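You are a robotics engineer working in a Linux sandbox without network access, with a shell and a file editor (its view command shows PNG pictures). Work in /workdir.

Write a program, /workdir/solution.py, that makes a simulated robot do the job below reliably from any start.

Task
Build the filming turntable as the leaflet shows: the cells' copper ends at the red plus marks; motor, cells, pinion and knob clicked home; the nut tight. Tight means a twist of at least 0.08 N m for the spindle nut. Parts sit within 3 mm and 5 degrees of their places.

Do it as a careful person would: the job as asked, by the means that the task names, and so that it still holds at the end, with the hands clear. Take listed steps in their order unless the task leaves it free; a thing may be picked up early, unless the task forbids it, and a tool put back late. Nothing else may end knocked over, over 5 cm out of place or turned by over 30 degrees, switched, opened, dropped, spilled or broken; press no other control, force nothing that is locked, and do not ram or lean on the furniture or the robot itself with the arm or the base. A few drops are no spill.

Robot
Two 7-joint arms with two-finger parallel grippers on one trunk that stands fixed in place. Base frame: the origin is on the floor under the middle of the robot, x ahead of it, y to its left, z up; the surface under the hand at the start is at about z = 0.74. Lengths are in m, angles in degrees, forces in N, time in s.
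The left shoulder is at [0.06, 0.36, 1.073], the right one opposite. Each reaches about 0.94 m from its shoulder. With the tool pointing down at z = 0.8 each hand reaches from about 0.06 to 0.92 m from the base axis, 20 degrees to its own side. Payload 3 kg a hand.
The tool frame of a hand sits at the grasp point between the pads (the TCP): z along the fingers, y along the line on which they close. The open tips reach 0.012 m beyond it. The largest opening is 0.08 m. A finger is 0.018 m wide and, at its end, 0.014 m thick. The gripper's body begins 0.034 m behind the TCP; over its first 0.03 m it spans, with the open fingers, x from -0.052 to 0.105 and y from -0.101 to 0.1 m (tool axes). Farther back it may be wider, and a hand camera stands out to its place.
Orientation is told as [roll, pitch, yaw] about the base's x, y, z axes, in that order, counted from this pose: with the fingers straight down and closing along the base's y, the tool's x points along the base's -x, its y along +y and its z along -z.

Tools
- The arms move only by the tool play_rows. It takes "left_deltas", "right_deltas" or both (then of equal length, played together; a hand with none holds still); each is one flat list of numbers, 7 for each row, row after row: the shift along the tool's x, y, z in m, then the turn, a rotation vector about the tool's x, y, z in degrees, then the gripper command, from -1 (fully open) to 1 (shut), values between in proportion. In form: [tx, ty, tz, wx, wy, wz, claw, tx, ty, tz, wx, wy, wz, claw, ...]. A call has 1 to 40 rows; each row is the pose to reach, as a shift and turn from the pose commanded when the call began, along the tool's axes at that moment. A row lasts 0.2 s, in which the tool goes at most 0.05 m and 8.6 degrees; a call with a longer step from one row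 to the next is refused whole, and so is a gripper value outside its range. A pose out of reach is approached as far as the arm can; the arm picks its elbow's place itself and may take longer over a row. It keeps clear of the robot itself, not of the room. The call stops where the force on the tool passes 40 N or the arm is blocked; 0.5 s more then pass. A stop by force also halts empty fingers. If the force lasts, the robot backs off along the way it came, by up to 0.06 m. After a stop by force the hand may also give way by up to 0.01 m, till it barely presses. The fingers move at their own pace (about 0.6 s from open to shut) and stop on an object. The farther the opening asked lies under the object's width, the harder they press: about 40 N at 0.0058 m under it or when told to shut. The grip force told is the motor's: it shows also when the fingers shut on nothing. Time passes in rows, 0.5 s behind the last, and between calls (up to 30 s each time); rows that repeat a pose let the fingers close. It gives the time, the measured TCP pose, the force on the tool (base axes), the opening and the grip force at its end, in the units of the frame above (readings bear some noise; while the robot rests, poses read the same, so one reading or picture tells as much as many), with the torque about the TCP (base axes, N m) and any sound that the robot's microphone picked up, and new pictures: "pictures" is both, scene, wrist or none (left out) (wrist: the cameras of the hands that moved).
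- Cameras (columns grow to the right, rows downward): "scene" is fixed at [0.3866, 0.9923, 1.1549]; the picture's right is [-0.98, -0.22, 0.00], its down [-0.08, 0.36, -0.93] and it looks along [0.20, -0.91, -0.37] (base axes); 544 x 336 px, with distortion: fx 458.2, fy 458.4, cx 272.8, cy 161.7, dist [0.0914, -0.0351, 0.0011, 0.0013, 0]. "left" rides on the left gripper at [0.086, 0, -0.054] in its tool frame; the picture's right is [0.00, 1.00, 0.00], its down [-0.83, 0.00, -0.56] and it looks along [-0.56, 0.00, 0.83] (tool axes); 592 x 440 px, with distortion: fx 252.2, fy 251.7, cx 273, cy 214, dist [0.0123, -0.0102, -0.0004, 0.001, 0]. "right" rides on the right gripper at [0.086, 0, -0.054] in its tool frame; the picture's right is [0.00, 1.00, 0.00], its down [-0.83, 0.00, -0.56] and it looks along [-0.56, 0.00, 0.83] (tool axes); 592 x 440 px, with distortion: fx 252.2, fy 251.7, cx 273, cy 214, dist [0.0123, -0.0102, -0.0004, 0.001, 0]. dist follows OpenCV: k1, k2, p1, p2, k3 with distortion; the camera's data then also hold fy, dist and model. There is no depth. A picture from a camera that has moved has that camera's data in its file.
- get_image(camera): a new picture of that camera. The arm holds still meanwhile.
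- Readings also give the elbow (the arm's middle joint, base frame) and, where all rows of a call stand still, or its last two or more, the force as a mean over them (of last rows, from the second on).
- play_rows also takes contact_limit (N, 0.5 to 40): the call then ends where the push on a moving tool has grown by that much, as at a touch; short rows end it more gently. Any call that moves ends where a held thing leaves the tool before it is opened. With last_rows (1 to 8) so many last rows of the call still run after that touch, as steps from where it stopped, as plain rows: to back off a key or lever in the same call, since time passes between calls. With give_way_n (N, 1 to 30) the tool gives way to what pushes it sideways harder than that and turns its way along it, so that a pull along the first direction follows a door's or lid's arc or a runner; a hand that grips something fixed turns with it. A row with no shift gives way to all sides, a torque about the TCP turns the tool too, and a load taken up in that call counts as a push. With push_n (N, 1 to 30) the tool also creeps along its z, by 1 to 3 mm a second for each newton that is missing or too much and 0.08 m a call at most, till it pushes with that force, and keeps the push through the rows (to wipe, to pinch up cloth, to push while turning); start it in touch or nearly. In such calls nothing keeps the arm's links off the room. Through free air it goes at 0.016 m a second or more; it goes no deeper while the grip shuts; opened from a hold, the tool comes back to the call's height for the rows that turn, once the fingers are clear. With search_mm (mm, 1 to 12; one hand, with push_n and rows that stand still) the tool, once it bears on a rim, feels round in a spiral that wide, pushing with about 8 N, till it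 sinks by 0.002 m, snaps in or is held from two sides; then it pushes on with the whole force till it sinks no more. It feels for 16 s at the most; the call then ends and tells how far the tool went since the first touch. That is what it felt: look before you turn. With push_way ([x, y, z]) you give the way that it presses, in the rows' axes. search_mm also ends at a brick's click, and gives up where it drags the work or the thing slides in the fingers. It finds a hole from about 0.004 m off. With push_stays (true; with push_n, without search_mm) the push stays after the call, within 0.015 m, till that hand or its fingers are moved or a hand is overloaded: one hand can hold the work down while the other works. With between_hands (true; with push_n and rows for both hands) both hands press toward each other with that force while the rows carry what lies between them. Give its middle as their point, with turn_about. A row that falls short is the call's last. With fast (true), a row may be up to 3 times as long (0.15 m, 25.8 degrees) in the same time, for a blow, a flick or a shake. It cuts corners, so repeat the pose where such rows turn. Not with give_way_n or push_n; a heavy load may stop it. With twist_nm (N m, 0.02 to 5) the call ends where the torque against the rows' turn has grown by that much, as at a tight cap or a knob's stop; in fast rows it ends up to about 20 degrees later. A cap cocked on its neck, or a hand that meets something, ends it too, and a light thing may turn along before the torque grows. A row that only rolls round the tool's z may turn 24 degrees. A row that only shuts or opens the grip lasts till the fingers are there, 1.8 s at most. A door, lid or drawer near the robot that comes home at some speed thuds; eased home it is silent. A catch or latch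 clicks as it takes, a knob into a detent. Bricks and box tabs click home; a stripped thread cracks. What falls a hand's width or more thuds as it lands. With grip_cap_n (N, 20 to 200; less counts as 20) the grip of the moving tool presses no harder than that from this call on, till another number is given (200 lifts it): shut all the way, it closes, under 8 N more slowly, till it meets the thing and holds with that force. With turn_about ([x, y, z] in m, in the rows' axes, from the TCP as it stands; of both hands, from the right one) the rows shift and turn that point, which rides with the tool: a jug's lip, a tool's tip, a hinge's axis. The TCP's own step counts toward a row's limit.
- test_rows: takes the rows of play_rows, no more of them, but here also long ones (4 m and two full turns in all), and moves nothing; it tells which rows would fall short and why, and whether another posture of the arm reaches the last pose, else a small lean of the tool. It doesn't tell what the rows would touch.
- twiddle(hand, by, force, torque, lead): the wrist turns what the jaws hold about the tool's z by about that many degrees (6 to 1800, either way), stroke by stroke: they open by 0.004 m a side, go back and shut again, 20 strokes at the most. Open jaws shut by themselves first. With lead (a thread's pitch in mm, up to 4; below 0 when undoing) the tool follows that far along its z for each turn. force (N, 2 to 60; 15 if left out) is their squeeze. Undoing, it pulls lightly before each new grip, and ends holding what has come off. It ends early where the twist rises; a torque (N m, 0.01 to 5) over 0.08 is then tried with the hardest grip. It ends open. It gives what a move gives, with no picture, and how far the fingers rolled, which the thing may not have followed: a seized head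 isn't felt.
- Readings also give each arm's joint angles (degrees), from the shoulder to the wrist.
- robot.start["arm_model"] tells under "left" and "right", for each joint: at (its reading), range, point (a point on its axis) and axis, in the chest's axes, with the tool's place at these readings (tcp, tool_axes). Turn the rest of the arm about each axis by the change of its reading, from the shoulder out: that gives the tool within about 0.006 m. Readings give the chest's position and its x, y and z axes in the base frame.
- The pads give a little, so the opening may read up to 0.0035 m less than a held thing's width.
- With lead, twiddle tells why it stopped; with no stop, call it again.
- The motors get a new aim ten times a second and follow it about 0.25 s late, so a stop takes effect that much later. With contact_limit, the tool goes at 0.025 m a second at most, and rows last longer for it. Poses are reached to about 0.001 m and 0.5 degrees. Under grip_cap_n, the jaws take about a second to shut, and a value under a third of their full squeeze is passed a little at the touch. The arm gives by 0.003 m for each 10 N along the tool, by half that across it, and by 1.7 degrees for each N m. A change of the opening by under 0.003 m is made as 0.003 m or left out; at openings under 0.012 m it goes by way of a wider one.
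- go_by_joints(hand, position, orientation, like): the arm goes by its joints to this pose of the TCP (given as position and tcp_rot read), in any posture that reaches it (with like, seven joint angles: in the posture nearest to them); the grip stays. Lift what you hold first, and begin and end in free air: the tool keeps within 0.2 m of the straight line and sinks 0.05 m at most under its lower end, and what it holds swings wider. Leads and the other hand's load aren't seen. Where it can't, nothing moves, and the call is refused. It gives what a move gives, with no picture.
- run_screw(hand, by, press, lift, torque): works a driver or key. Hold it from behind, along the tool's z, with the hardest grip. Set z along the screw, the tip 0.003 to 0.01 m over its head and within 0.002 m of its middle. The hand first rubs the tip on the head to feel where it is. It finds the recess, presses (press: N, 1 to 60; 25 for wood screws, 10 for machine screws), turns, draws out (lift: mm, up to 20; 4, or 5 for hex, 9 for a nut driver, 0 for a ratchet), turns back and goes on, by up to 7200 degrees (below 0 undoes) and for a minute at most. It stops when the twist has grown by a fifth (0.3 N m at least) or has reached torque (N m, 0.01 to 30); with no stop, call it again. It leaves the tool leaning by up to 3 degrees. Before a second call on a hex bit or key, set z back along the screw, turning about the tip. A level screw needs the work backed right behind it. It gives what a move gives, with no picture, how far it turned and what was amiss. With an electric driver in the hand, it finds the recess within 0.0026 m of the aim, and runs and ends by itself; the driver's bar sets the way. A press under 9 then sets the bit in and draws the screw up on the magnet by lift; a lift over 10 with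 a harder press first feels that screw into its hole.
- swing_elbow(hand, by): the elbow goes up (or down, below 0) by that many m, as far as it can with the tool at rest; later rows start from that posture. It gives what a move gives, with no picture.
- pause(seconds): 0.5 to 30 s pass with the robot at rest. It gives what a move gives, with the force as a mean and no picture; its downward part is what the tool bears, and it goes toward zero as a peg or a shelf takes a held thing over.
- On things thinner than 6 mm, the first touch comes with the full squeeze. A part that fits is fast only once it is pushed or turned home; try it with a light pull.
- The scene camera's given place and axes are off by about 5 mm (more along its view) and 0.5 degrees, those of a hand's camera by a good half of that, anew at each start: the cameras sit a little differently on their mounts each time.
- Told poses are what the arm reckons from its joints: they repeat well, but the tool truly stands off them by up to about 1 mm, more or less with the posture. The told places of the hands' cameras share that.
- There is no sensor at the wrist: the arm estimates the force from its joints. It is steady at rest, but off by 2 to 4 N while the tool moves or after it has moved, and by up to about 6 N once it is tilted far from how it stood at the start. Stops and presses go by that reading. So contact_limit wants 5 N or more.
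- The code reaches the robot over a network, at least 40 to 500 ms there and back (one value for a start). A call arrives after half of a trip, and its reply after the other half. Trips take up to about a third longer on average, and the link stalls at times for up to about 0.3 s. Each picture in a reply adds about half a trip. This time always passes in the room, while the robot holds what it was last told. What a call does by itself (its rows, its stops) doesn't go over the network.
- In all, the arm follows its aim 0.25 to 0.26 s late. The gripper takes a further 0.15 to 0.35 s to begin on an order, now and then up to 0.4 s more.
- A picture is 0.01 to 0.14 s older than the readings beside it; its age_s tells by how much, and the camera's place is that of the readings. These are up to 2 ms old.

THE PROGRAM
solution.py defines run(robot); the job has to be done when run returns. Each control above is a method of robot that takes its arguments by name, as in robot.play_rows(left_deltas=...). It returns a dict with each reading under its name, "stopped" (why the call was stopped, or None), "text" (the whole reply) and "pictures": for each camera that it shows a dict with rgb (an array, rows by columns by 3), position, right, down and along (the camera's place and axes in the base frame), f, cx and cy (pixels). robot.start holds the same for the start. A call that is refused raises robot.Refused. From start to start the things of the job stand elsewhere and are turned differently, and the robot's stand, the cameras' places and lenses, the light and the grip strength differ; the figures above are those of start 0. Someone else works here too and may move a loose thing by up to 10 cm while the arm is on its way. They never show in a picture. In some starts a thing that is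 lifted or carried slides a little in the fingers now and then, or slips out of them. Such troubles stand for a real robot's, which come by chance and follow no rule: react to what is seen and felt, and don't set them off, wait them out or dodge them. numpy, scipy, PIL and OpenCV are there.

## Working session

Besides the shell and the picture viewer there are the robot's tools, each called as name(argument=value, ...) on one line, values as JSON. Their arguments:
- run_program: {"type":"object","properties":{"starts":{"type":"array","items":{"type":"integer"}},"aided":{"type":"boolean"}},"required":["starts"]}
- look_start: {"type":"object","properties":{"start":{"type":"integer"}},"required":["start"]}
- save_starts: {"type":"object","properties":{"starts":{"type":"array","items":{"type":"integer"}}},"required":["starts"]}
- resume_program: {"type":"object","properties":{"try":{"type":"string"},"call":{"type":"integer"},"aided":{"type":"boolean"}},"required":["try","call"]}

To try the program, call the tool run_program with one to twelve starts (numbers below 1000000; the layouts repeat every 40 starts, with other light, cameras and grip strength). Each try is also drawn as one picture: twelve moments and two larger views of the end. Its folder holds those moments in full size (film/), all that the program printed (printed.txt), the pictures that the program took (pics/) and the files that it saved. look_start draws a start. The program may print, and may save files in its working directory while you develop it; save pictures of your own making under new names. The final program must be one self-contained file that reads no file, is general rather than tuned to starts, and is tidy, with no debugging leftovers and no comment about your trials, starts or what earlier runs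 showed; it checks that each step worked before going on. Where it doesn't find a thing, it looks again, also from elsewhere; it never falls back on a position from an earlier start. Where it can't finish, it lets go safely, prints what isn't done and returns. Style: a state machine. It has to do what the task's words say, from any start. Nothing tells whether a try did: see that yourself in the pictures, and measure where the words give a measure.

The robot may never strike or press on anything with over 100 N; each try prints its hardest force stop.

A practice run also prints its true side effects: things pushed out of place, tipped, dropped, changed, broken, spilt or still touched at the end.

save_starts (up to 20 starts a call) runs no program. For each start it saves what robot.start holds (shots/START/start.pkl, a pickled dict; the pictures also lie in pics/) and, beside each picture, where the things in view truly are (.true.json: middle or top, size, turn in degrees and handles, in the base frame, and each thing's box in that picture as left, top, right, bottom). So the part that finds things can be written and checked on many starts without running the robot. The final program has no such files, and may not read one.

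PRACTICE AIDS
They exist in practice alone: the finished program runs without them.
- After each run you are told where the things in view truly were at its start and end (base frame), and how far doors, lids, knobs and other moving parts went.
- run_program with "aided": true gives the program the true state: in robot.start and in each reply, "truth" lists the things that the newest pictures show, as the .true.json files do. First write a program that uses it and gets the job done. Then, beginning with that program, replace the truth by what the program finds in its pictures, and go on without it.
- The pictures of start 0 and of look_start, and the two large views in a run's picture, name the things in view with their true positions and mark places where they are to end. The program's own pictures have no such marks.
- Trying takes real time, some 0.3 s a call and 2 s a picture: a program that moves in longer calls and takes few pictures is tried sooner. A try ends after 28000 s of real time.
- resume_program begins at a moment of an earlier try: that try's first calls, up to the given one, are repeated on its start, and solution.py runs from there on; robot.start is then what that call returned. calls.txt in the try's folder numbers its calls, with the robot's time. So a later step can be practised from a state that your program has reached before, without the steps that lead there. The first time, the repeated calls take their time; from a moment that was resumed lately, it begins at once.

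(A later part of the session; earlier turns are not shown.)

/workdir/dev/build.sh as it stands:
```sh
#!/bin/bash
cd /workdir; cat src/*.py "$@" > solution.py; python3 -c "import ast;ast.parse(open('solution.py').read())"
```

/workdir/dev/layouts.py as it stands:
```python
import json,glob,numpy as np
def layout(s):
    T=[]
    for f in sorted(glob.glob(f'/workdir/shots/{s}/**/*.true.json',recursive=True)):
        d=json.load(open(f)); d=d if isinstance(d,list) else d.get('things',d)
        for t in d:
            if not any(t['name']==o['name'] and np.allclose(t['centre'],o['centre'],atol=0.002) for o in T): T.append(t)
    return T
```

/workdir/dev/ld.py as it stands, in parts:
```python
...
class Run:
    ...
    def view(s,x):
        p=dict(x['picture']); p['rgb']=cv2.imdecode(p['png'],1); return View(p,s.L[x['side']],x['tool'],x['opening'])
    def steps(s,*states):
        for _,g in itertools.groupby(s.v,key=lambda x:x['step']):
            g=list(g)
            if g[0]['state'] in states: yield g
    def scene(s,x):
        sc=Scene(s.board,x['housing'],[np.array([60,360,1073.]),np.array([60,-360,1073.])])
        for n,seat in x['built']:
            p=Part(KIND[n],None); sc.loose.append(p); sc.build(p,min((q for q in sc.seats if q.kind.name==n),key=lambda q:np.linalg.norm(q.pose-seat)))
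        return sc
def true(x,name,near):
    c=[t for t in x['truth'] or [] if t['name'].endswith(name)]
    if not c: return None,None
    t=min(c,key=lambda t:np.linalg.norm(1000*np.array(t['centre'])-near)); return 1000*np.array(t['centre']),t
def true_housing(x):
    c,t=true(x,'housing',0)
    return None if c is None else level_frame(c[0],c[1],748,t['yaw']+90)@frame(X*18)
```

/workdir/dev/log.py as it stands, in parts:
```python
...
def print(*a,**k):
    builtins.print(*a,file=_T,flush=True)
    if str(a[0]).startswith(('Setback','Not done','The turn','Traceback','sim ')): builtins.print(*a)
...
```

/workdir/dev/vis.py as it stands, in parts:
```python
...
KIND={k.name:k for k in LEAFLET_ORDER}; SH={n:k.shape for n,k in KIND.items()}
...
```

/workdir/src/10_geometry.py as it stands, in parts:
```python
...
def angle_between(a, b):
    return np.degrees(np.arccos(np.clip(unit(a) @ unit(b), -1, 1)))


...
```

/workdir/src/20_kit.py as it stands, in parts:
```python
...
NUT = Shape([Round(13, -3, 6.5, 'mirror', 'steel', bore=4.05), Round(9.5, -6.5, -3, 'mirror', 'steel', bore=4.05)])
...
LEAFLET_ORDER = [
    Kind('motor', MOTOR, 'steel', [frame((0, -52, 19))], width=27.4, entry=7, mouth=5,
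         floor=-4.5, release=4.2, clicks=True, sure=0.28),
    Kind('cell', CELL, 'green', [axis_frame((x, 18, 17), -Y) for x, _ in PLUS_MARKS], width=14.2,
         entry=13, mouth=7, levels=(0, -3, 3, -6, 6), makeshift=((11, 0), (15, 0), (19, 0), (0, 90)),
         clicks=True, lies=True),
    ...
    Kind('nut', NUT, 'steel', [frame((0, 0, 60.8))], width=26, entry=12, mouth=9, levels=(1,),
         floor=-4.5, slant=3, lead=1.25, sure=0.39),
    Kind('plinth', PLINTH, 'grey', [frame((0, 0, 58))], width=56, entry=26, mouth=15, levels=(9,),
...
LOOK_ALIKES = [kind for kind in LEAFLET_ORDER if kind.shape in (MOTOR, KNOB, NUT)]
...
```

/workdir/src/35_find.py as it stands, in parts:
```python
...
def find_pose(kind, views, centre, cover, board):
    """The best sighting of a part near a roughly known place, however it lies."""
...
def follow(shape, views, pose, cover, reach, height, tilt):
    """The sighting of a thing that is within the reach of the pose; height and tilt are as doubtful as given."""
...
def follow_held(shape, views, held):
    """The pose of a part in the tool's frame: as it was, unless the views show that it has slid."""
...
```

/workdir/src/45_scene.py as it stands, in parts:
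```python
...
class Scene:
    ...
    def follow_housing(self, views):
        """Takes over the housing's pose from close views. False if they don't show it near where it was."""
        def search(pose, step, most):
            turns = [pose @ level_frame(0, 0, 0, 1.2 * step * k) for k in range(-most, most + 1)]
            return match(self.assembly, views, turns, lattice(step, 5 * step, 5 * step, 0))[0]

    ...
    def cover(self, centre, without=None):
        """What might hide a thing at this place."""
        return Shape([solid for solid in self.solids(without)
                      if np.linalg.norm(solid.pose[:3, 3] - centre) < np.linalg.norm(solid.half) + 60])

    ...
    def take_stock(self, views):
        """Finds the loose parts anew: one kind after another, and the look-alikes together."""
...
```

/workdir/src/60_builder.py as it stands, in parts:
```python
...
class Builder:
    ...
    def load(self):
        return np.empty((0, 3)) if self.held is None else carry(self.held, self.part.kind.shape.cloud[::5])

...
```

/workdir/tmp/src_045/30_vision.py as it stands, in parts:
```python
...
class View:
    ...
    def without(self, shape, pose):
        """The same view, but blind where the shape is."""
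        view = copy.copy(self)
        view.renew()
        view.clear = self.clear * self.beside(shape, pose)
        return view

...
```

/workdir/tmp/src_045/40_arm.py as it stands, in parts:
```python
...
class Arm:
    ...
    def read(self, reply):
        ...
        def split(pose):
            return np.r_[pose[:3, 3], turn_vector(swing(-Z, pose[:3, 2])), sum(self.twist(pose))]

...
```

```bash
cd /workdir && cat > tmp/alike.py <<'EOF'
exec(open('/workdir/dev/ld.py').read())
half=int(sys.argv[1]); k=KIND['nut']
for d in sorted(glob.glob('runs/04[2345]_start*'))[half::2]:
    R=Run(d); s=R.name
    g=next(R.steps('SURVEY')); x0=[x for x in R.v if x['housing'] is not None][0]
    sc=R.scene(dict(housing=x0['housing'],built=[]))
    V=[R.view(x) for i,x in enumerate(g) if i%8<4]; sc.take_stock(V); T=dict(truth=[t for x in g for t in x['truth']])
    s+=' survey '+' '.join('%s %.0f'%(p.kind.name,np.linalg.norm(true(T,p.kind.name,p.pose[:3,3])[0]-p.pose[:3,3])) for p in sc.loose if p.kind in LOOK_ALIKES)
    done=set()
    for g in R.steps('LOCATE','PICK','ALIGN','CHECK'):
        x=g[-1]; key=x['state'],x['kind']
        if key in done or x['kind'] not in('nut','knob','motor') or x['kind']!='nut' and x['state']!='LOCATE': continue
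        c,t=true(x,x['kind'],0)
        if c is None: continue
        sc=R.scene(x); V=[R.view(y) for y in g]; done.add(key)
        if x['state']=='LOCATE':
            if np.linalg.norm(c-x['part'][:3,3])>20: continue
            c0=x['part'][:3,3]; m={q.name:find_pose(q,V,c0,sc.cover(c0),sc.board) for q in {KIND[x['kind']],k}}
            s+=' | %s q %.2f'%(x['kind'],m[x['kind']].quality)+(' nut/it %.2f'%(m['nut'].merit/m[x['kind']].merit) if x['kind']!='nut' else '')
        elif x['state']=='PICK':
            r=follow(NUT,V,x['part'],sc.cover(c),reach=2,height=1.5,tilt=0.3); s+=' | pick q %.2f dz %.1f'%(r.quality,r.pose[2,3]-c[2])
        elif x['state']=='ALIGN':
            h=follow_held(NUT,V,x['held']); s+=' | held dz %.1f'%(h-x['held'])[2,3]
        else:
            meant=x['housing']@x['place']; r=follow(NUT,V,meant,sc.cover(meant[:3,3]),reach=4,height=3,tilt=3)
            s+=' | check q %.2f off %s ang %.1f'%(r.quality,(r.pose-meant)[:3,3].round(1),angle_between(r.pose[:3,2],Z))
    print(s,flush=True)
EOF
(timeout 570 python3 tmp/alike.py 0 > tmp/al0.txt 2>&1 & timeout 570 python3 tmp/alike.py 1 > tmp/al1.txt 2>&1; wait); cat tmp/al?.txt | sort
```

```text
042_start200 survey motor 2 knob 1 nut 8 | motor q 0.44 nut/it 0.45 | knob q 0.33 nut/it 0.27 | nut q 0.64 | pick q 0.52 dz 0.3 | held dz 0.0 | check q 0.58 off [-1.6 -2.1 -2. ] ang 0.6
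042_start201 survey nut 2 motor 1 knob 2 | motor q 0.45 nut/it 0.48 | knob q 0.38 nut/it 0.31 | nut q 0.62 | pick q 0.66 dz 0.7 | held dz 0.0 | check q 0.66 off [ 0.9  0.3 -0.3] ang 1.0
042_start204 survey nut 1 knob 2 motor 1 | motor q 0.47 nut/it 0.48 | knob q 0.32 nut/it 0.34 | nut q 0.63 | pick q 0.62 dz 0.6 | held dz 0.0 | check q 0.59 off [-1.1 -0.8  0.1] ang 1.0
042_start205 survey knob 1 nut 1 motor 2 | motor q 0.44 nut/it 0.50 | knob q 0.40 nut/it 0.27 | nut q 0.64 | pick q 0.58 dz 0.3 | held dz 0.0 | check q 0.62 off [ 0.1 -0.6 -0.2] ang 0.5
042_start207 survey nut 1 motor 2 knob 3 | motor q 0.41 nut/it 0.47 | knob q 0.34 nut/it 0.61 | nut q 0.62 | pick q 0.66 dz 0.2 | held dz 0.0 | check q 0.60 off [ 0.1 -0.  -0.3] ang 0.6
042_start209 survey nut 1 motor 1 knob 1 | motor q 0.47 nut/it 0.59 | knob q 0.39 nut/it 0.36 | nut q 0.57 | pick q 0.64 dz 0.5 | held dz 0.0 | check q 0.59 off [-1.1 -0.3 -0.4] ang 0.6
042_start212 survey nut 2 motor 2 knob 4 | motor q 0.44 nut/it 0.40 | knob q 0.38 nut/it 0.36 | nut q 0.62 | pick q 0.70 dz 0.9 | held dz 0.0 | check q 0.61 off [ 0.2 -0.5  0.2] ang 0.3
042_start213 survey nut 1 motor 1 knob 1 | motor q 0.46 nut/it 0.39 | knob q 0.39 nut/it 0.28 | nut q 0.60 | pick q 0.65 dz 0.3 | held dz -0.8 | check q 0.56 off [ 0.2 -0.5 -0.6] ang 1.1
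042_start214 survey nut 1 motor 1 knob 1 | motor q 0.37 nut/it 0.66 | knob q 0.36 nut/it 0.36 | nut q 0.64 | pick q 0.71 dz 0.8 | held dz 0.0 | check q 0.66 off [ 1.9 -0.2 -0.6] ang 2.0
042_start228 survey nut 1 motor 2 knob 3 | motor q 0.42 nut/it 0.47 | knob q 0.34 nut/it 0.28 | nut q 0.63 | pick q 0.70 dz 0.9 | held dz 0.0 | check q 0.66 off [-0.6 -0.9 -0.2] ang 1.1
042_start231 survey nut 1 motor 1 knob 7 | motor q 0.48 nut/it 0.41 | knob q 0.36 nut/it 0.25 | nut q 0.60 | pick q 0.63 dz 0.7 | held dz 0.0 | check q 0.62 off [ 0.3 -0.5 -0.4] ang 0.3
042_start234 survey nut 1 motor 1 knob 6 | motor q 0.45 nut/it 0.45 | knob q 0.40 nut/it 0.27 | nut q 0.59 | pick q 0.61 dz 0.9 | held dz 0.0 | check q 0.65 off [-0.7 -1.1 -1.2] ang 2.0
043_start242 survey nut 1 motor 1 knob 1 | motor q 0.48 nut/it 0.32 | knob q 0.31 nut/it 0.38 | nut q 0.60 | pick q 0.65 dz 0.4 | held dz 0.0 | check q 0.63 off [ 0.1  0.9 -0.2] ang 0.3
043_start243 survey nut 1 motor 2 knob 2 | motor q 0.49 nut/it 0.35 | knob q 0.40 nut/it 0.30 | nut q 0.61 | pick q 0.61 dz 0.6 | held dz 0.0 | check q 0.59 off [ 0.2 -0.6 -1. ] ang 0.7
043_start246 survey nut 1 motor 2 knob 1 | motor q 0.45 nut/it 0.33 | knob q 0.38 nut/it 0.37 | nut q 0.62 | pick q 0.65 dz 0.6 | held dz 0.0 | check q 0.62 off [ 0.4 -0.9 -0.1] ang 0.6
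043_start248 survey nut 1 knob 2 motor 1 | motor q 0.44 nut/it 0.47 | knob q 0.33 nut/it 0.32 | nut q 0.62 | pick q 0.67 dz 0.5 | held dz 0.0 | check q 0.66 off [-1.4  0.2  0.3] ang 0.7
043_start250 survey nut 1 motor 3 knob 1 | motor q 0.46 nut/it 0.43 | knob q 0.38 nut/it 0.33 | nut q 0.57 | pick q 0.63 dz 0.9 | held dz 0.0 | check q 0.57 off [-0.1  0.3 -0.8] ang 0.7
043_start251 survey nut 1 motor 1 knob 1 | motor q 0.52 nut/it 0.41 | knob q 0.36 nut/it 0.43 | nut q 0.64 | pick q 0.66 dz 1.1 | held dz 0.0 | check q 0.59 off [ 0.7 -0.  -0.4] ang 0.8
043_start252 survey nut 1 motor 2 knob 5 | motor q 0.43 nut/it 0.46 | knob q 0.40 nut/it 0.43 | nut q 0.60 | pick q 0.68 dz 0.4 | held dz -0.4 | check q 0.61 off [-1.  -0.1 -0.5] ang 0.6
043_start255 survey nut 1 motor 2 knob 1 | motor q 0.50 nut/it 0.53 | knob q 0.38 nut/it 0.35 | nut q 0.60 | pick q 0.68 dz 0.8 | held dz -0.6 | check q 0.64 off [ 0.2 -0.6 -0.3] ang 1.1
043_start256 survey motor 1 nut 2 knob 1 | motor q 0.49 nut/it 0.39 | knob q 0.37 nut/it 0.28 | nut q 0.58 | pick q 0.63 dz 0.6 | held dz 0.0 | check q 0.55 off [ 0.4 -2.6 -0.4] ang 0.3
043_start257 survey nut 1 motor 1 knob 2 | motor q 0.52 nut/it 0.49 | knob q 0.39 nut/it 0.39 | nut q 0.59 | pick q 0.67 dz 0.6 | held dz 0.0 | check q 0.63 off [ 0.6  0.4 -0.2] ang 1.1
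043_start271 survey nut 2 motor 1 knob 7 | motor q 0.46 nut/it 0.46 | knob q 0.36 nut/it 0.26 | nut q 0.62 | pick q 0.66 dz 0.6 | held dz 0.0 | check q 0.57 off [-2.7 -0.6 -0.5] ang 0.8
043_start274 survey nut 1 motor 1 knob 5 | motor q 0.43 nut/it 0.38 | knob q 0.41 nut/it 0.33 | nut q 0.60 | pick q 0.65 dz 0.7 | held dz 0.0 | check q 0.61 off [-0.7 -0.9  0.2] ang 0.6
044_start258 survey motor 2 nut 1 knob 1 | motor q 0.49 nut/it 0.35 | knob q 0.33 nut/it 0.44 | nut q 0.60 | pick q 0.64 dz 0.7 | held dz 0.0 | check q 0.58 off [ 0.5 -0.5 -0.1] ang 1.7
044_start259 survey nut 1 motor 3 knob 2 | motor q 0.48 nut/it 0.36 | knob q 0.37 nut/it 0.33 | nut q 0.61 | pick q 0.65 dz 0.8 | held dz 0.0 | check q 0.62 off [ 0.4 -1.2 -1. ] ang 0.5
044_start260 survey nut 1 motor 2 knob 2 | motor q 0.52 nut/it 0.41 | knob q 0.39 nut/it 0.33 | nut q 0.61 | pick q 0.65 dz 0.5 | held dz 0.0 | check q 0.62 off [-0.2  1.  -0.3] ang 0.8
044_start261 survey nut 3 motor 2 knob 2 | motor q 0.49 nut/it 0.45 | knob q 0.36 nut/it 0.37 | nut q 0.62 | pick q 0.64 dz 0.6 | held dz 0.0 | check q 0.63 off [ 0.1  0.  -0.3] ang 1.1
044_start262 survey nut 1 knob 1 motor 1 | motor q 0.46 nut/it 0.61 | knob q 0.36 nut/it 0.52 | nut q 0.60 | pick q 0.59 dz 0.6 | held dz 0.0 | check q 0.54 off [ 0.7  0.  -0.5] ang 0.4
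044_start263 survey nut 1 motor 1 knob 2 | motor q 0.45 nut/it 0.45 | knob q 0.38 nut/it 0.33 | nut q 0.58 | pick q 0.56 dz 0.4 | held dz 0.0 | check q 0.60 off [ 0.5 -0.5 -0.4] ang 0.6
044_start264 survey nut 2 motor 1 knob 2 | motor q 0.55 nut/it 0.50 | knob q 0.35 nut/it 0.46 | nut q 0.63 | pick q 0.68 dz 0.4 | held dz 0.0 | check q 0.61 off [ 0.9  0.8 -0.5] ang 0.8
044_start277 survey nut 1 motor 1 knob 2 | motor q 0.48 nut/it 0.38 | knob q 0.34 nut/it 0.30 | nut q 0.62 | pick q 0.66 dz 0.5 | held dz 0.0 | check q 0.57 off [ 0.4  0.9 -1.4] ang 0.8
044_start279 survey motor 1 knob 1 nut 6 | motor q 0.46 nut/it 0.48 | knob q 0.34 nut/it 0.47 | pick q 0.50 dz 0.8 | held dz 0.0 | check q 0.58 off [ 0.6 -0.5 -1.3] ang 1.0
044_start292 survey nut 1 motor 2 knob 4 | motor q 0.43 nut/it 0.50 | knob q 0.33 nut/it 0.33 | nut q 0.58 | pick q 0.63 dz 0.6 | held dz 0.0 | check q 0.59 off [-0.   0.3 -1.1] ang 0.3
044_start311 survey nut 0 motor 1 knob 13 | motor q 0.47 nut/it 0.47
044_start314 survey nut 2 motor 1 knob 4 | motor q 0.43 nut/it 0.43 | knob q 0.37 nut/it 0.29 | nut q 0.60 | pick q 0.59 dz 0.5 | held dz 2.5 | check q 0.56 off [-2.7 -0.7 -0.3] ang 0.9
045_start279 survey motor 1 knob 1 nut 9 | motor q 0.48 nut/it 0.45 | knob q 0.35 nut/it 0.41 | nut q 0.43 | pick q 0.18 dz 50.0
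045_start305 survey nut 1 motor 0 knob 1 | motor q 0.40 nut/it 0.59 | knob q 0.35 nut/it 0.34 | nut q 0.59 | pick q 0.61 dz 0.9 | held dz 0.0 | check q 0.55 off [ 0.5  0.9 -0.5] ang 0.4
045_start306 survey nut 0 motor 1 knob 1 | motor q 0.44 nut/it 0.52 | knob q 0.34 nut/it 0.29 | nut q 0.54 | pick q 0.62 dz 0.4 | held dz 0.0 | check q 0.64 off [-0.9  0.  -0.3] ang 0.4
045_start307 survey motor 2 nut 3 knob 2 | motor q 0.46 nut/it 0.35 | knob q 0.38 nut/it 0.34 | nut q 0.57 | pick q 0.61 dz 0.4 | held dz 0.0 | check q 0.57 off [ 0.1 -0.1 -0.2] ang 1.2
045_start309 survey nut 2 motor 2 knob 2 | motor q 0.46 nut/it 0.48 | knob q 0.38 nut/it 0.27 | nut q 0.57 | pick q 0.59 dz 0.8 | held dz 0.0 | check q 0.59 off [ 1.1  1.2 -1.5] ang 0.7
045_start310 survey nut 0 motor 1 knob 1 | motor q 0.45 nut/it 0.46 | knob q 0.29 nut/it 0.33 | nut q 0.60 | pick q 0.61 dz 0.5 | held dz 0.0 | check q 0.57 off [-0.2  0.5 -1. ] ang 1.2
045_start311 survey nut 1 motor 1 knob 5 | knob q 0.34 nut/it 0.20 | nut q 0.58 | pick q 0.61 dz 1.0 | held dz 0.0 | check q 0.61 off [ 0.  -0.4 -0.8] ang 1.4
045_start312 survey nut 1 motor 1 knob 1 | motor q 0.53 nut/it 0.42 | knob q 0.36 nut/it 0.39 | nut q 0.63 | pick q 0.64 dz 0.7 | held dz 0.0 | check q 0.64 off [ 0.8  0.2 -0.2] ang 1.2
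045_start313 survey nut 1 motor 1 knob 1 | motor q 0.50 nut/it 0.35 | knob q 0.38 nut/it 0.39 | nut q 0.62 | pick q 0.67 dz 0.8 | held dz 0.0 | check q 0.60 off [-1.5 -0.2 -1. ] ang 0.1
045_start315 survey motor 2 nut 1 knob 0 | motor q 0.48 nut/it 0.31 | knob q 0.37 nut/it 0.37 | nut q 0.57 | pick q 0.57 dz 0.5 | held dz 0.0 | check q 0.56 off [ 0.7 -0.7 -0.4] ang 0.9
045_start316 survey motor 2 nut 1 knob 2 | motor q 0.49 nut/it 0.35 | knob q 0.32 nut/it 0.35 | nut q 0.60 | pick q 0.62 dz 0.7 | held dz -0.4 | check q 0.63 off [-0.5  1.6 -0.6] ang 0.6
045_start318 survey nut 1 motor 2 knob 1 | motor q 0.49 nut/it 0.35 | knob q 0.36 nut/it 0.37 | nut q 0.60 | pick q 0.67 dz 0.2 | held dz 0.0 | check q 0.63 off [-0.5 -0.3 -0.6] ang 0.9
```

```bash
cd /workdir && sed -i 's/lead=1.25, sure=0.39/lead=1.25, sure=0.35/' src/20_kit.py && cat > tmp/fh.py <<'EOF'
exec(open('/workdir/dev/ld.py').read())
out={}
for d in sorted(glob.glob('runs/04[45]_start*'))[::3]+['runs/045_start310']:
    R=Run(d)
    for g in R.steps('ALIGN','CHECK'):
        x=g[-1]; sc=R.scene(g[0]); k=KIND[x['kind']]
        if x['state']=='ALIGN' and k.blinds: continue
        V=[R.view(y) for y in g]
        V=[v.without(k.shape,v.tool@x['held'] if x['state']=='ALIGN' else x['part']) for v in V]; [v.layers for v in V]
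        t0=time.process_time(); ok=sc.follow_housing(V); dt=time.process_time()-t0; T=true_housing(x)
        out[R.name,x['step']]=(x['state'],k.name,ok,sc.housing,T,dt)
pickle.dump(out,open('tmp/fh_%s.pkl'%sys.argv[1],'wb'))
EOF
(SRC=tmp/src_045 python3 tmp/fh.py a & python3 tmp/fh.py b; wait); python3 - <<'EOF'
import pickle,numpy as np
np.set_printoptions(precision=1,suppress=True)
A,B=(pickle.load(open('/workdir/tmp/fh_%s.pkl'%x,'rb')) for x in 'ab')
yaw=lambda H:np.degrees(np.arctan2(H[1,0],H[0,0]))
f=lambda H:np.array([*H[:2,3],yaw(H)]) if H is not None else None
for k in A:
    a,b=A[k],B[k]
    if a[2]!=b[2] or abs(f(a[3])-f(b[3])).max()>0.4: print(k,a[:3],b[2],f(a[3]),f(b[3]),'true',f(a[4]))
print(len(A),np.mean([a[5] for a in A.values()]),np.mean([a[5] for a in B.values()]))
EOF
```

```text
('045_start310', 9) ('CHECK', 'motor', True) True [628.6  44.4  -0.8] [628.6  44.4  -7.3] true [628.9  43.8  -7. ]
224 0.19737483184374988 0.4569469092767856
```

```bash
cd /workdir && sed -e 's/^    for k in LEAFLET_ORDER:\n        for part/XX/' dev/plans.py | python3 -c "
import sys; s=sys.stdin.read().replace('    for k in LEAFLET_ORDER:\n        for part','    for k in [KIND[\"motor\"],KIND[\"nut\"]]:\n        for part').replace('p.cost>6.5','True'); open('/workdir/tmp/plm.py','w').write(s)" && (SRC=tmp/src_045 python3 tmp/plm.py > tmp/pa.txt & python3 tmp/plm.py > tmp/pb.txt; wait); paste tmp/pa.txt tmp/pb.txt | column -t | cut -c1-150
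```

```text
bash: column: command not found
```

```bash
cd /workdir && paste tmp/pa.txt tmp/pb.txt | cut -c1-150
```

```text
0 mot:r2.8/0/0 nut(r6/19):l1.9/0/0 1s	0 mot:r2.8/0/0 nut(r6/19):l1.9/0/0 1s
1 mot:r2.8/0/0 nut:r3.5/0/0 1s	1 mot:r2.8/0/0 nut:r3.5/0/0 1s
2 mot:r2.0/0/0 nut:r1.7/0/0 0s	2 mot:r2.0/0/0 nut:r1.7/0/0 0s
3 mot:r3.0/0/0 nut:r2.3/0/0 1s	3 mot:r3.0/0/0 nut:r2.3/0/0 1s
4 mot:r2.2/0/0 nut:r2.3/0/0 0s	4 mot:r2.2/0/0 nut:r2.3/0/0 0s
5 mot:r1.9/0/0 nut:r2.3/0/0 0s	5 mot:r1.9/0/0 nut:r2.3/0/0 1s
6 mot:r2.5/0/0 nut:r1.3/0/0 0s	6 mot:r2.5/0/0 nut:r1.3/0/0 0s
7 mot:r3.5/25/0 nut:r1.4/0/0 1s	7 mot:r3.5/25/0 nut:r1.4/0/0 1s
8 mot:r1.8/0/0 nut:r1.4/0/0 0s	8 mot:r1.8/0/0 nut:r1.4/0/0 0s
9 mot:r1.8/0/0 nut:r1.5/0/0 0s	9 mot:r1.8/0/0 nut:r1.5/0/0 0s
10 mot:r2.1/0/0 nut:r5.9/0/0 1s	10 mot:r2.1/0/0 nut:r5.9/0/0 1s
11 mot:r1.8/0/0 nut:r1.6/0/0 0s	11 mot:r1.8/0/0 nut:r1.6/0/0 0s
12 mot:r1.8/0/0 nut:r1.5/0/0 0s	12 mot:r1.8/0/0 nut:r1.5/0/0 0s
13 mot:l2.9/0/0 nut:r2.6/0/0 1s	13 mot:l2.9/0/0 nut:r2.6/0/0 1s
14 mot:r5.0/0/20 nut:r1.4/0/0 1s	14 mot:r5.0/0/20 nut:r1.4/0/0 0s
15 mot:r1.8/0/0 nut:r1.4/0/0 0s	15 mot:r1.8/0/0 nut:r1.4/0/0 0s
16 mot:r2.0/0/0 nut:r1.6/0/0 0s	16 mot:r2.0/0/0 nut:r1.6/0/0 0s
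17 mot:r1.9/0/0 nut:r4.9/0/0 0s	17 mot:r1.9/0/0 nut:r4.9/0/0 0s
18 mot:r1.9/0/0 nut:r2.0/0/0 0s	18 mot:r1.9/0/0 nut:r2.0/0/0 0s
19 mot:r1.8/0/0 nut:r1.5/0/0 0s	19 mot:r1.8/0/0 nut:r1.5/0/0 0s
20 mot:r1.9/0/0 nut:r1.7/0/0 0s	20 mot:r1.9/0/0 nut:r1.7/0/0 0s
21 mot:r1.8/0/0 nut:r1.4/0/0 0s	21 mot:r1.8/0/0 nut:r1.4/0/0 0s
22 mot:r1.9/0/0 nut:r1.7/0/0 0s	22 mot:r1.9/0/0 nut:r1.7/0/0 0s
23 mot:r2.0/0/0 nut(r7/10):r1.7/0/0 1s	23 mot:r2.0/0/0 nut(r7/10):r1.7/0/0 1s
24 mot:r1.9/0/0 nut:r1.7/0/0 0s	24 mot:r1.9/0/0 nut:r1.7/0/0 0s
25 mot:r1.8/0/0 nut:r1.5/0/0 0s	25 mot:r1.8/0/0 nut:r1.5/0/0 0s
26 mot:r1.9/0/0 nut:r2.0/0/0 0s	26 mot:r1.9/0/0 nut:r2.0/0/0 0s
27 mot:r2.0/0/0 nut:r4.8/0/0 0s	27 mot:r2.0/0/0 nut:r4.8/0/0 0s
28 mot:r3.9/16/5 nut:r2.4/0/0 0s	28 mot:r3.9/16/5 nut:r2.4/0/0 0s
29 mot:r2.8/0/0 nut:r3.4/0/0 0s	29 mot:r2.8/0/0 nut:r3.4/0/0 0s
30 mot:r1.8/0/0 nut:r1.5/0/0 0s	30 mot:r1.8/0/0 nut:r1.5/0/0 0s
31 mot:r2.8/0/0 nut(r4/0):l1.9/0/0 1s	31 mot:r2.8/0/0 nut(r4/0):l1.9/0/0 1s
32 mot:r1.9/0/0 nut:r2.2/0/0 0s	32 mot:r1.9/0/0 nut:r2.2/0/0 0s
33 mot:r2.8/0/0 nut:r3.4/0/0 1s	33 mot:r2.8/0/0 nut:r3.4/0/0 1s
34 mot:r2.8/0/0 nut(r5/5):l1.9/0/0 1s	34 mot:r2.8/0/0 nut(r5/5):l1.9/0/0 1s
35 mot:r1.9/0/0 nut:r2.0/0/0 1s	35 mot:r1.9/0/0 nut:r2.0/0/0 1s
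36 mot:r1.8/0/0 nut:r1.5/0/0 0s	36 mot:r1.8/0/0 nut:r1.5/0/0 0s
37 mot:r3.6/0/0 nut:r4.5/0/0 0s	37 mot:r3.6/0/0 nut:r4.5/0/0 0s
38 mot:r2.4/0/0 nut:r1.5/0/0 0s	38 mot:r2.4/0/0 nut:r1.5/0/0 1s
39 mot:r2.2/0/0 nut(r8/15):r2.1/0/0 1s	39 mot:r2.2/0/0 nut(r8/15):r2.1/0/0 1s
```

View /workdir/runs/045_start316/film.png

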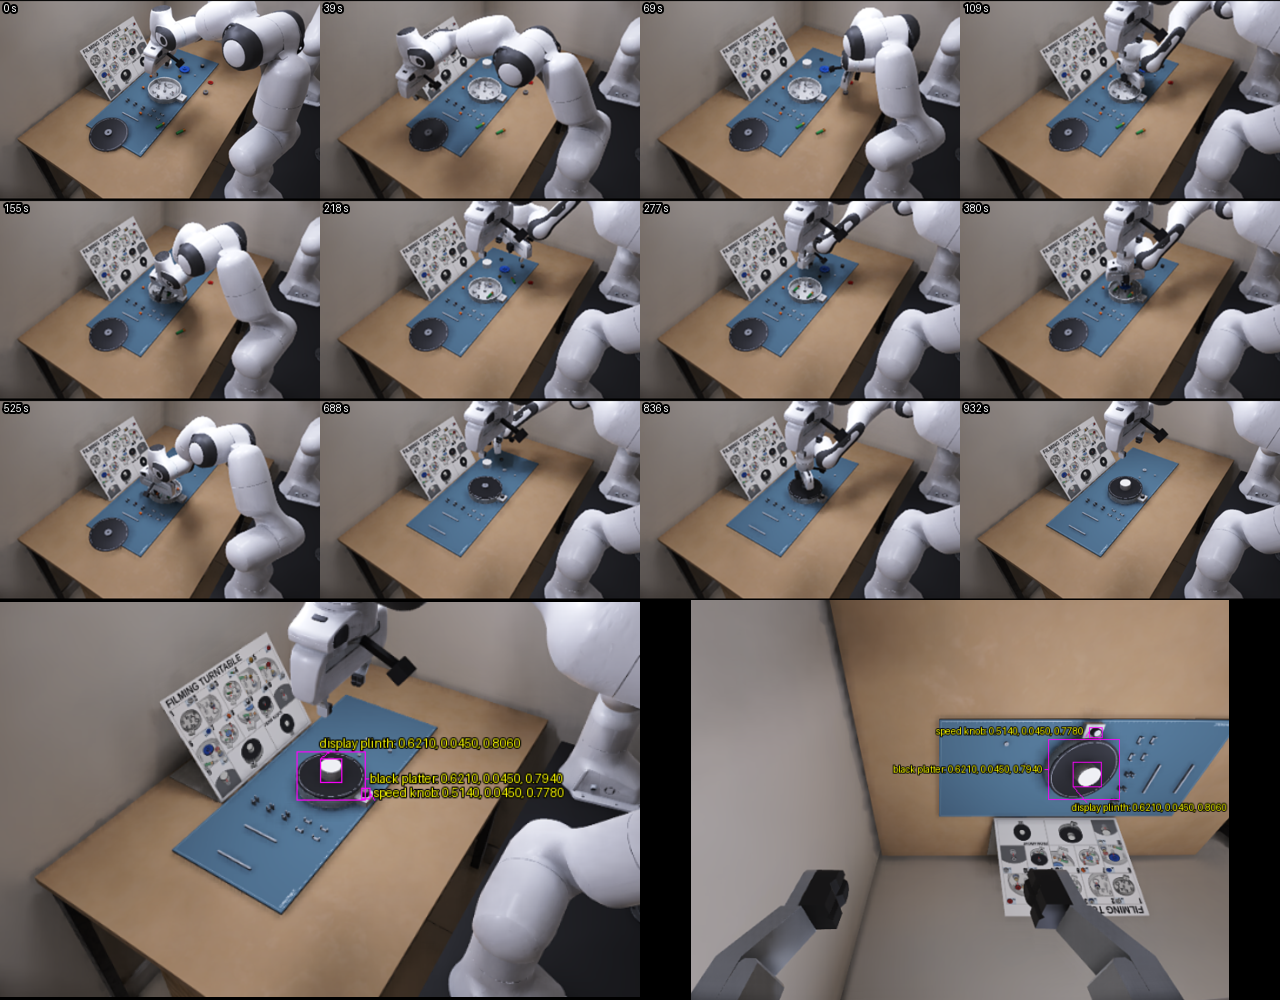

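```bash
cd /workdir && python3 - <<'EOF'
import json,numpy as np
np.set_printoptions(precision=2,suppress=True)
for s in range(0,40,2):
    j=json.load(open(f'shots/{s}/pics/000_scene.json')); print(s,np.array(j['position']),np.array(j['along']))
EOF
```

```text
0 [0.39 0.99 1.15] [ 0.2  -0.91 -0.37]
2 [0.21 0.75 1.45] [ 0.34 -0.69 -0.65]
4 [0.46 0.13 1.82] [ 0.24 -0.11 -0.97]
6 [0.1  0.61 1.42] [ 0.47 -0.66 -0.59]
8 [0.03 0.88 1.68] [ 0.41 -0.63 -0.66]
10 [ 0.43 -0.06  1.81] [ 0.26  0.1  -0.96]
12 [0.19 1.18 1.56] [ 0.24 -0.8  -0.55]
14 [ 0.3  -0.    1.81] [ 0.23  0.04 -0.97]
16 [0.14 0.68 1.44] [ 0.42 -0.63 -0.65]
18 [0.04 1.15 1.54] [ 0.37 -0.76 -0.54]
20 [0.24 0.88 1.17] [ 0.35 -0.86 -0.38]
22 [0.05 1.03 1.68] [ 0.35 -0.7  -0.62]
24 [ 0.42 -0.13  1.81] [ 0.24  0.07 -0.97]
26 [0.37 0.36 1.81] [ 0.16 -0.26 -0.95]
28 [0.36 0.39 1.83] [ 0.15 -0.29 -0.94]
30 [0.38 0.03 1.87] [ 0.12  0.   -0.99]
32 [0.35 0.37 1.78] [ 0.21 -0.3  -0.93]
34 [0.2  1.09 1.76] [ 0.27 -0.68 -0.68]
36 [0.04 0.64 1.53] [ 0.57 -0.48 -0.67]
38 [0.14 0.65 1.48] [ 0.4  -0.62 -0.68]
```

```bash
cd /workdir; python3 - <<'EOF'
import re,glob
import numpy as np
n=0
for f in sorted(glob.glob('/workdir/runs/0*_start*/trace.txt')):
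    r=int(f.split('/')[3][:3])
    if r not in(27,28,29,42,43,44,45): continue
    L=open(f).read().split('\n'); n+=1; H=None
    for i,l in enumerate(L):
        m=re.search(r' H \[\s*(\S+)\s+(\S+)',l)
        if m: H=np.array([float(m[1]),float(m[2])])
        if l.startswith('Setback') and ('held thing left' in l or 'slipped' in l):
            m=re.search(r'(\w+) (\D+?) MISHAP at \[\s*(\S+)\s+(\S+)\s+([\d.]+)',L[i-1])
            nxt=[x for x in L[i:] if re.search(r'LOCATE',x)][:1]
            print(f.split('/')[3],m[1] if m else L[i+1][:40],m[2] if m else '', 'r %.0f z %.0f'%(np.linalg.norm(np.array([float(m[3]),float(m[4])])-H),float(m[5])-748) if m else '', '->',nxt[0][10:110] if nxt else '')
print(n)
EOF
```

```text
027_start71 c89 ALIGN cell r 83 z 88 -> LOCATE cell [646.  220.7 756.6] tilt 90 yaw -93  err [ 1.   0.7 -0.4] true tilt 11 yaw -90.0
028_start56 c345 ALIGN knob r 61 z 78 -> LOCATE knob [569.5 -61.4 756.4] tilt 0 yaw 0  err [0.5 0.6 0.4] true tilt 0 yaw 25.0
028_start77 c233 SET_DOWN roller r 198 z 34 -> LOCATE roller [865.9 197.2 756. ] tilt 90 yaw 12  err [-0.1  1.2  0. ] true tilt 0 yaw -167.0
029_start57 c88 SET_DOWN cell r 220 z 46 -> LOCATE cell [599.8 209.7 755.4] tilt 90 yaw 40  err [ 0.8 -1.3  0.4] true tilt 63 yaw 40.0
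029_start69 c211 ALIGN small gear r 93 z 98 -> LOCATE small gear [584.8 -24.6 753.5] tilt 0 yaw 0  err [-0.2 -0.6 -0.5] true tilt 0 yaw -35.0
029_start69 c349 SET_DOWN roller r 150 z 73 -> LOCATE roller [801.5 136.3 755.6] tilt 90 yaw -8  err [ 1.5  1.3 -0.4] true tilt 0 yaw 173.0
042_start234 c424 SET_DOWN nut r 292 z 64 -> LOCATE nut [ 821.7 -178.6  754.9] tilt 0 yaw 0  err [-0.3 -0.6  0.9] true tilt 0 yaw -14.0
043_start243 c139 ALIGN pinion r 101 z 89 -> LOCATE pinion [674.1 -85.7 753.1] tilt 0 yaw 0  err [ 0.1 -0.7  1.1] true tilt 0 yaw -129.0
044_start311 c270 ALIGN roller r 71 z 56 -> LOCATE roller [735.5 307.2 755.5] tilt 90 yaw 43  err [ 1.5  0.2 -0.5] true tilt 0 yaw 44.0
044_start314 c167 ALIGN small gear r 136 z 78 -> LOCATE small gear [574.6 -60.4 753.9] tilt 0 yaw 0  err [-0.4 -0.4 -0.1] true tilt 0 yaw -18.0
044_start314 c386 SET_DOWN knob r 269 z 55 -> LOCATE knob [ 567.3 -159.1  756.5] tilt 0 yaw 0  err [-0.7 -1.1  0.5] true tilt 0 yaw 91.0
045_start305 c59 ALIGN motor r 196 z 64 -> OCATE motor [ 502.3 -186.2  760.5] tilt 0 yaw 0  err [-1.7 -0.2 -0.5] true tilt 0 yaw -8.0
045_start305 c242 ALIGN small gear r 112 z 82 -> LOCATE small gear [489.9 -68.9 753.7] tilt 0 yaw 0  err [-2.1  0.1 -0.3] true tilt 0 yaw 33.0
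045_start306 c136 SET_DOWN cell r 167 z 27 -> LOCATE cell [561.3 -68.8 755.2] tilt 90 yaw 0  err [0.3 0.2 0.2] true tilt 81 yaw 0.0
78
```

```bash
cd /workdir && dev/build.sh dev/log.py && awk 'length>120' src/*.py; rm -rf tmp/src_049; cp -r src tmp/src_049; python3 -m pyflakes solution.py 2>/dev/null | head
```

```text
(no output)
```

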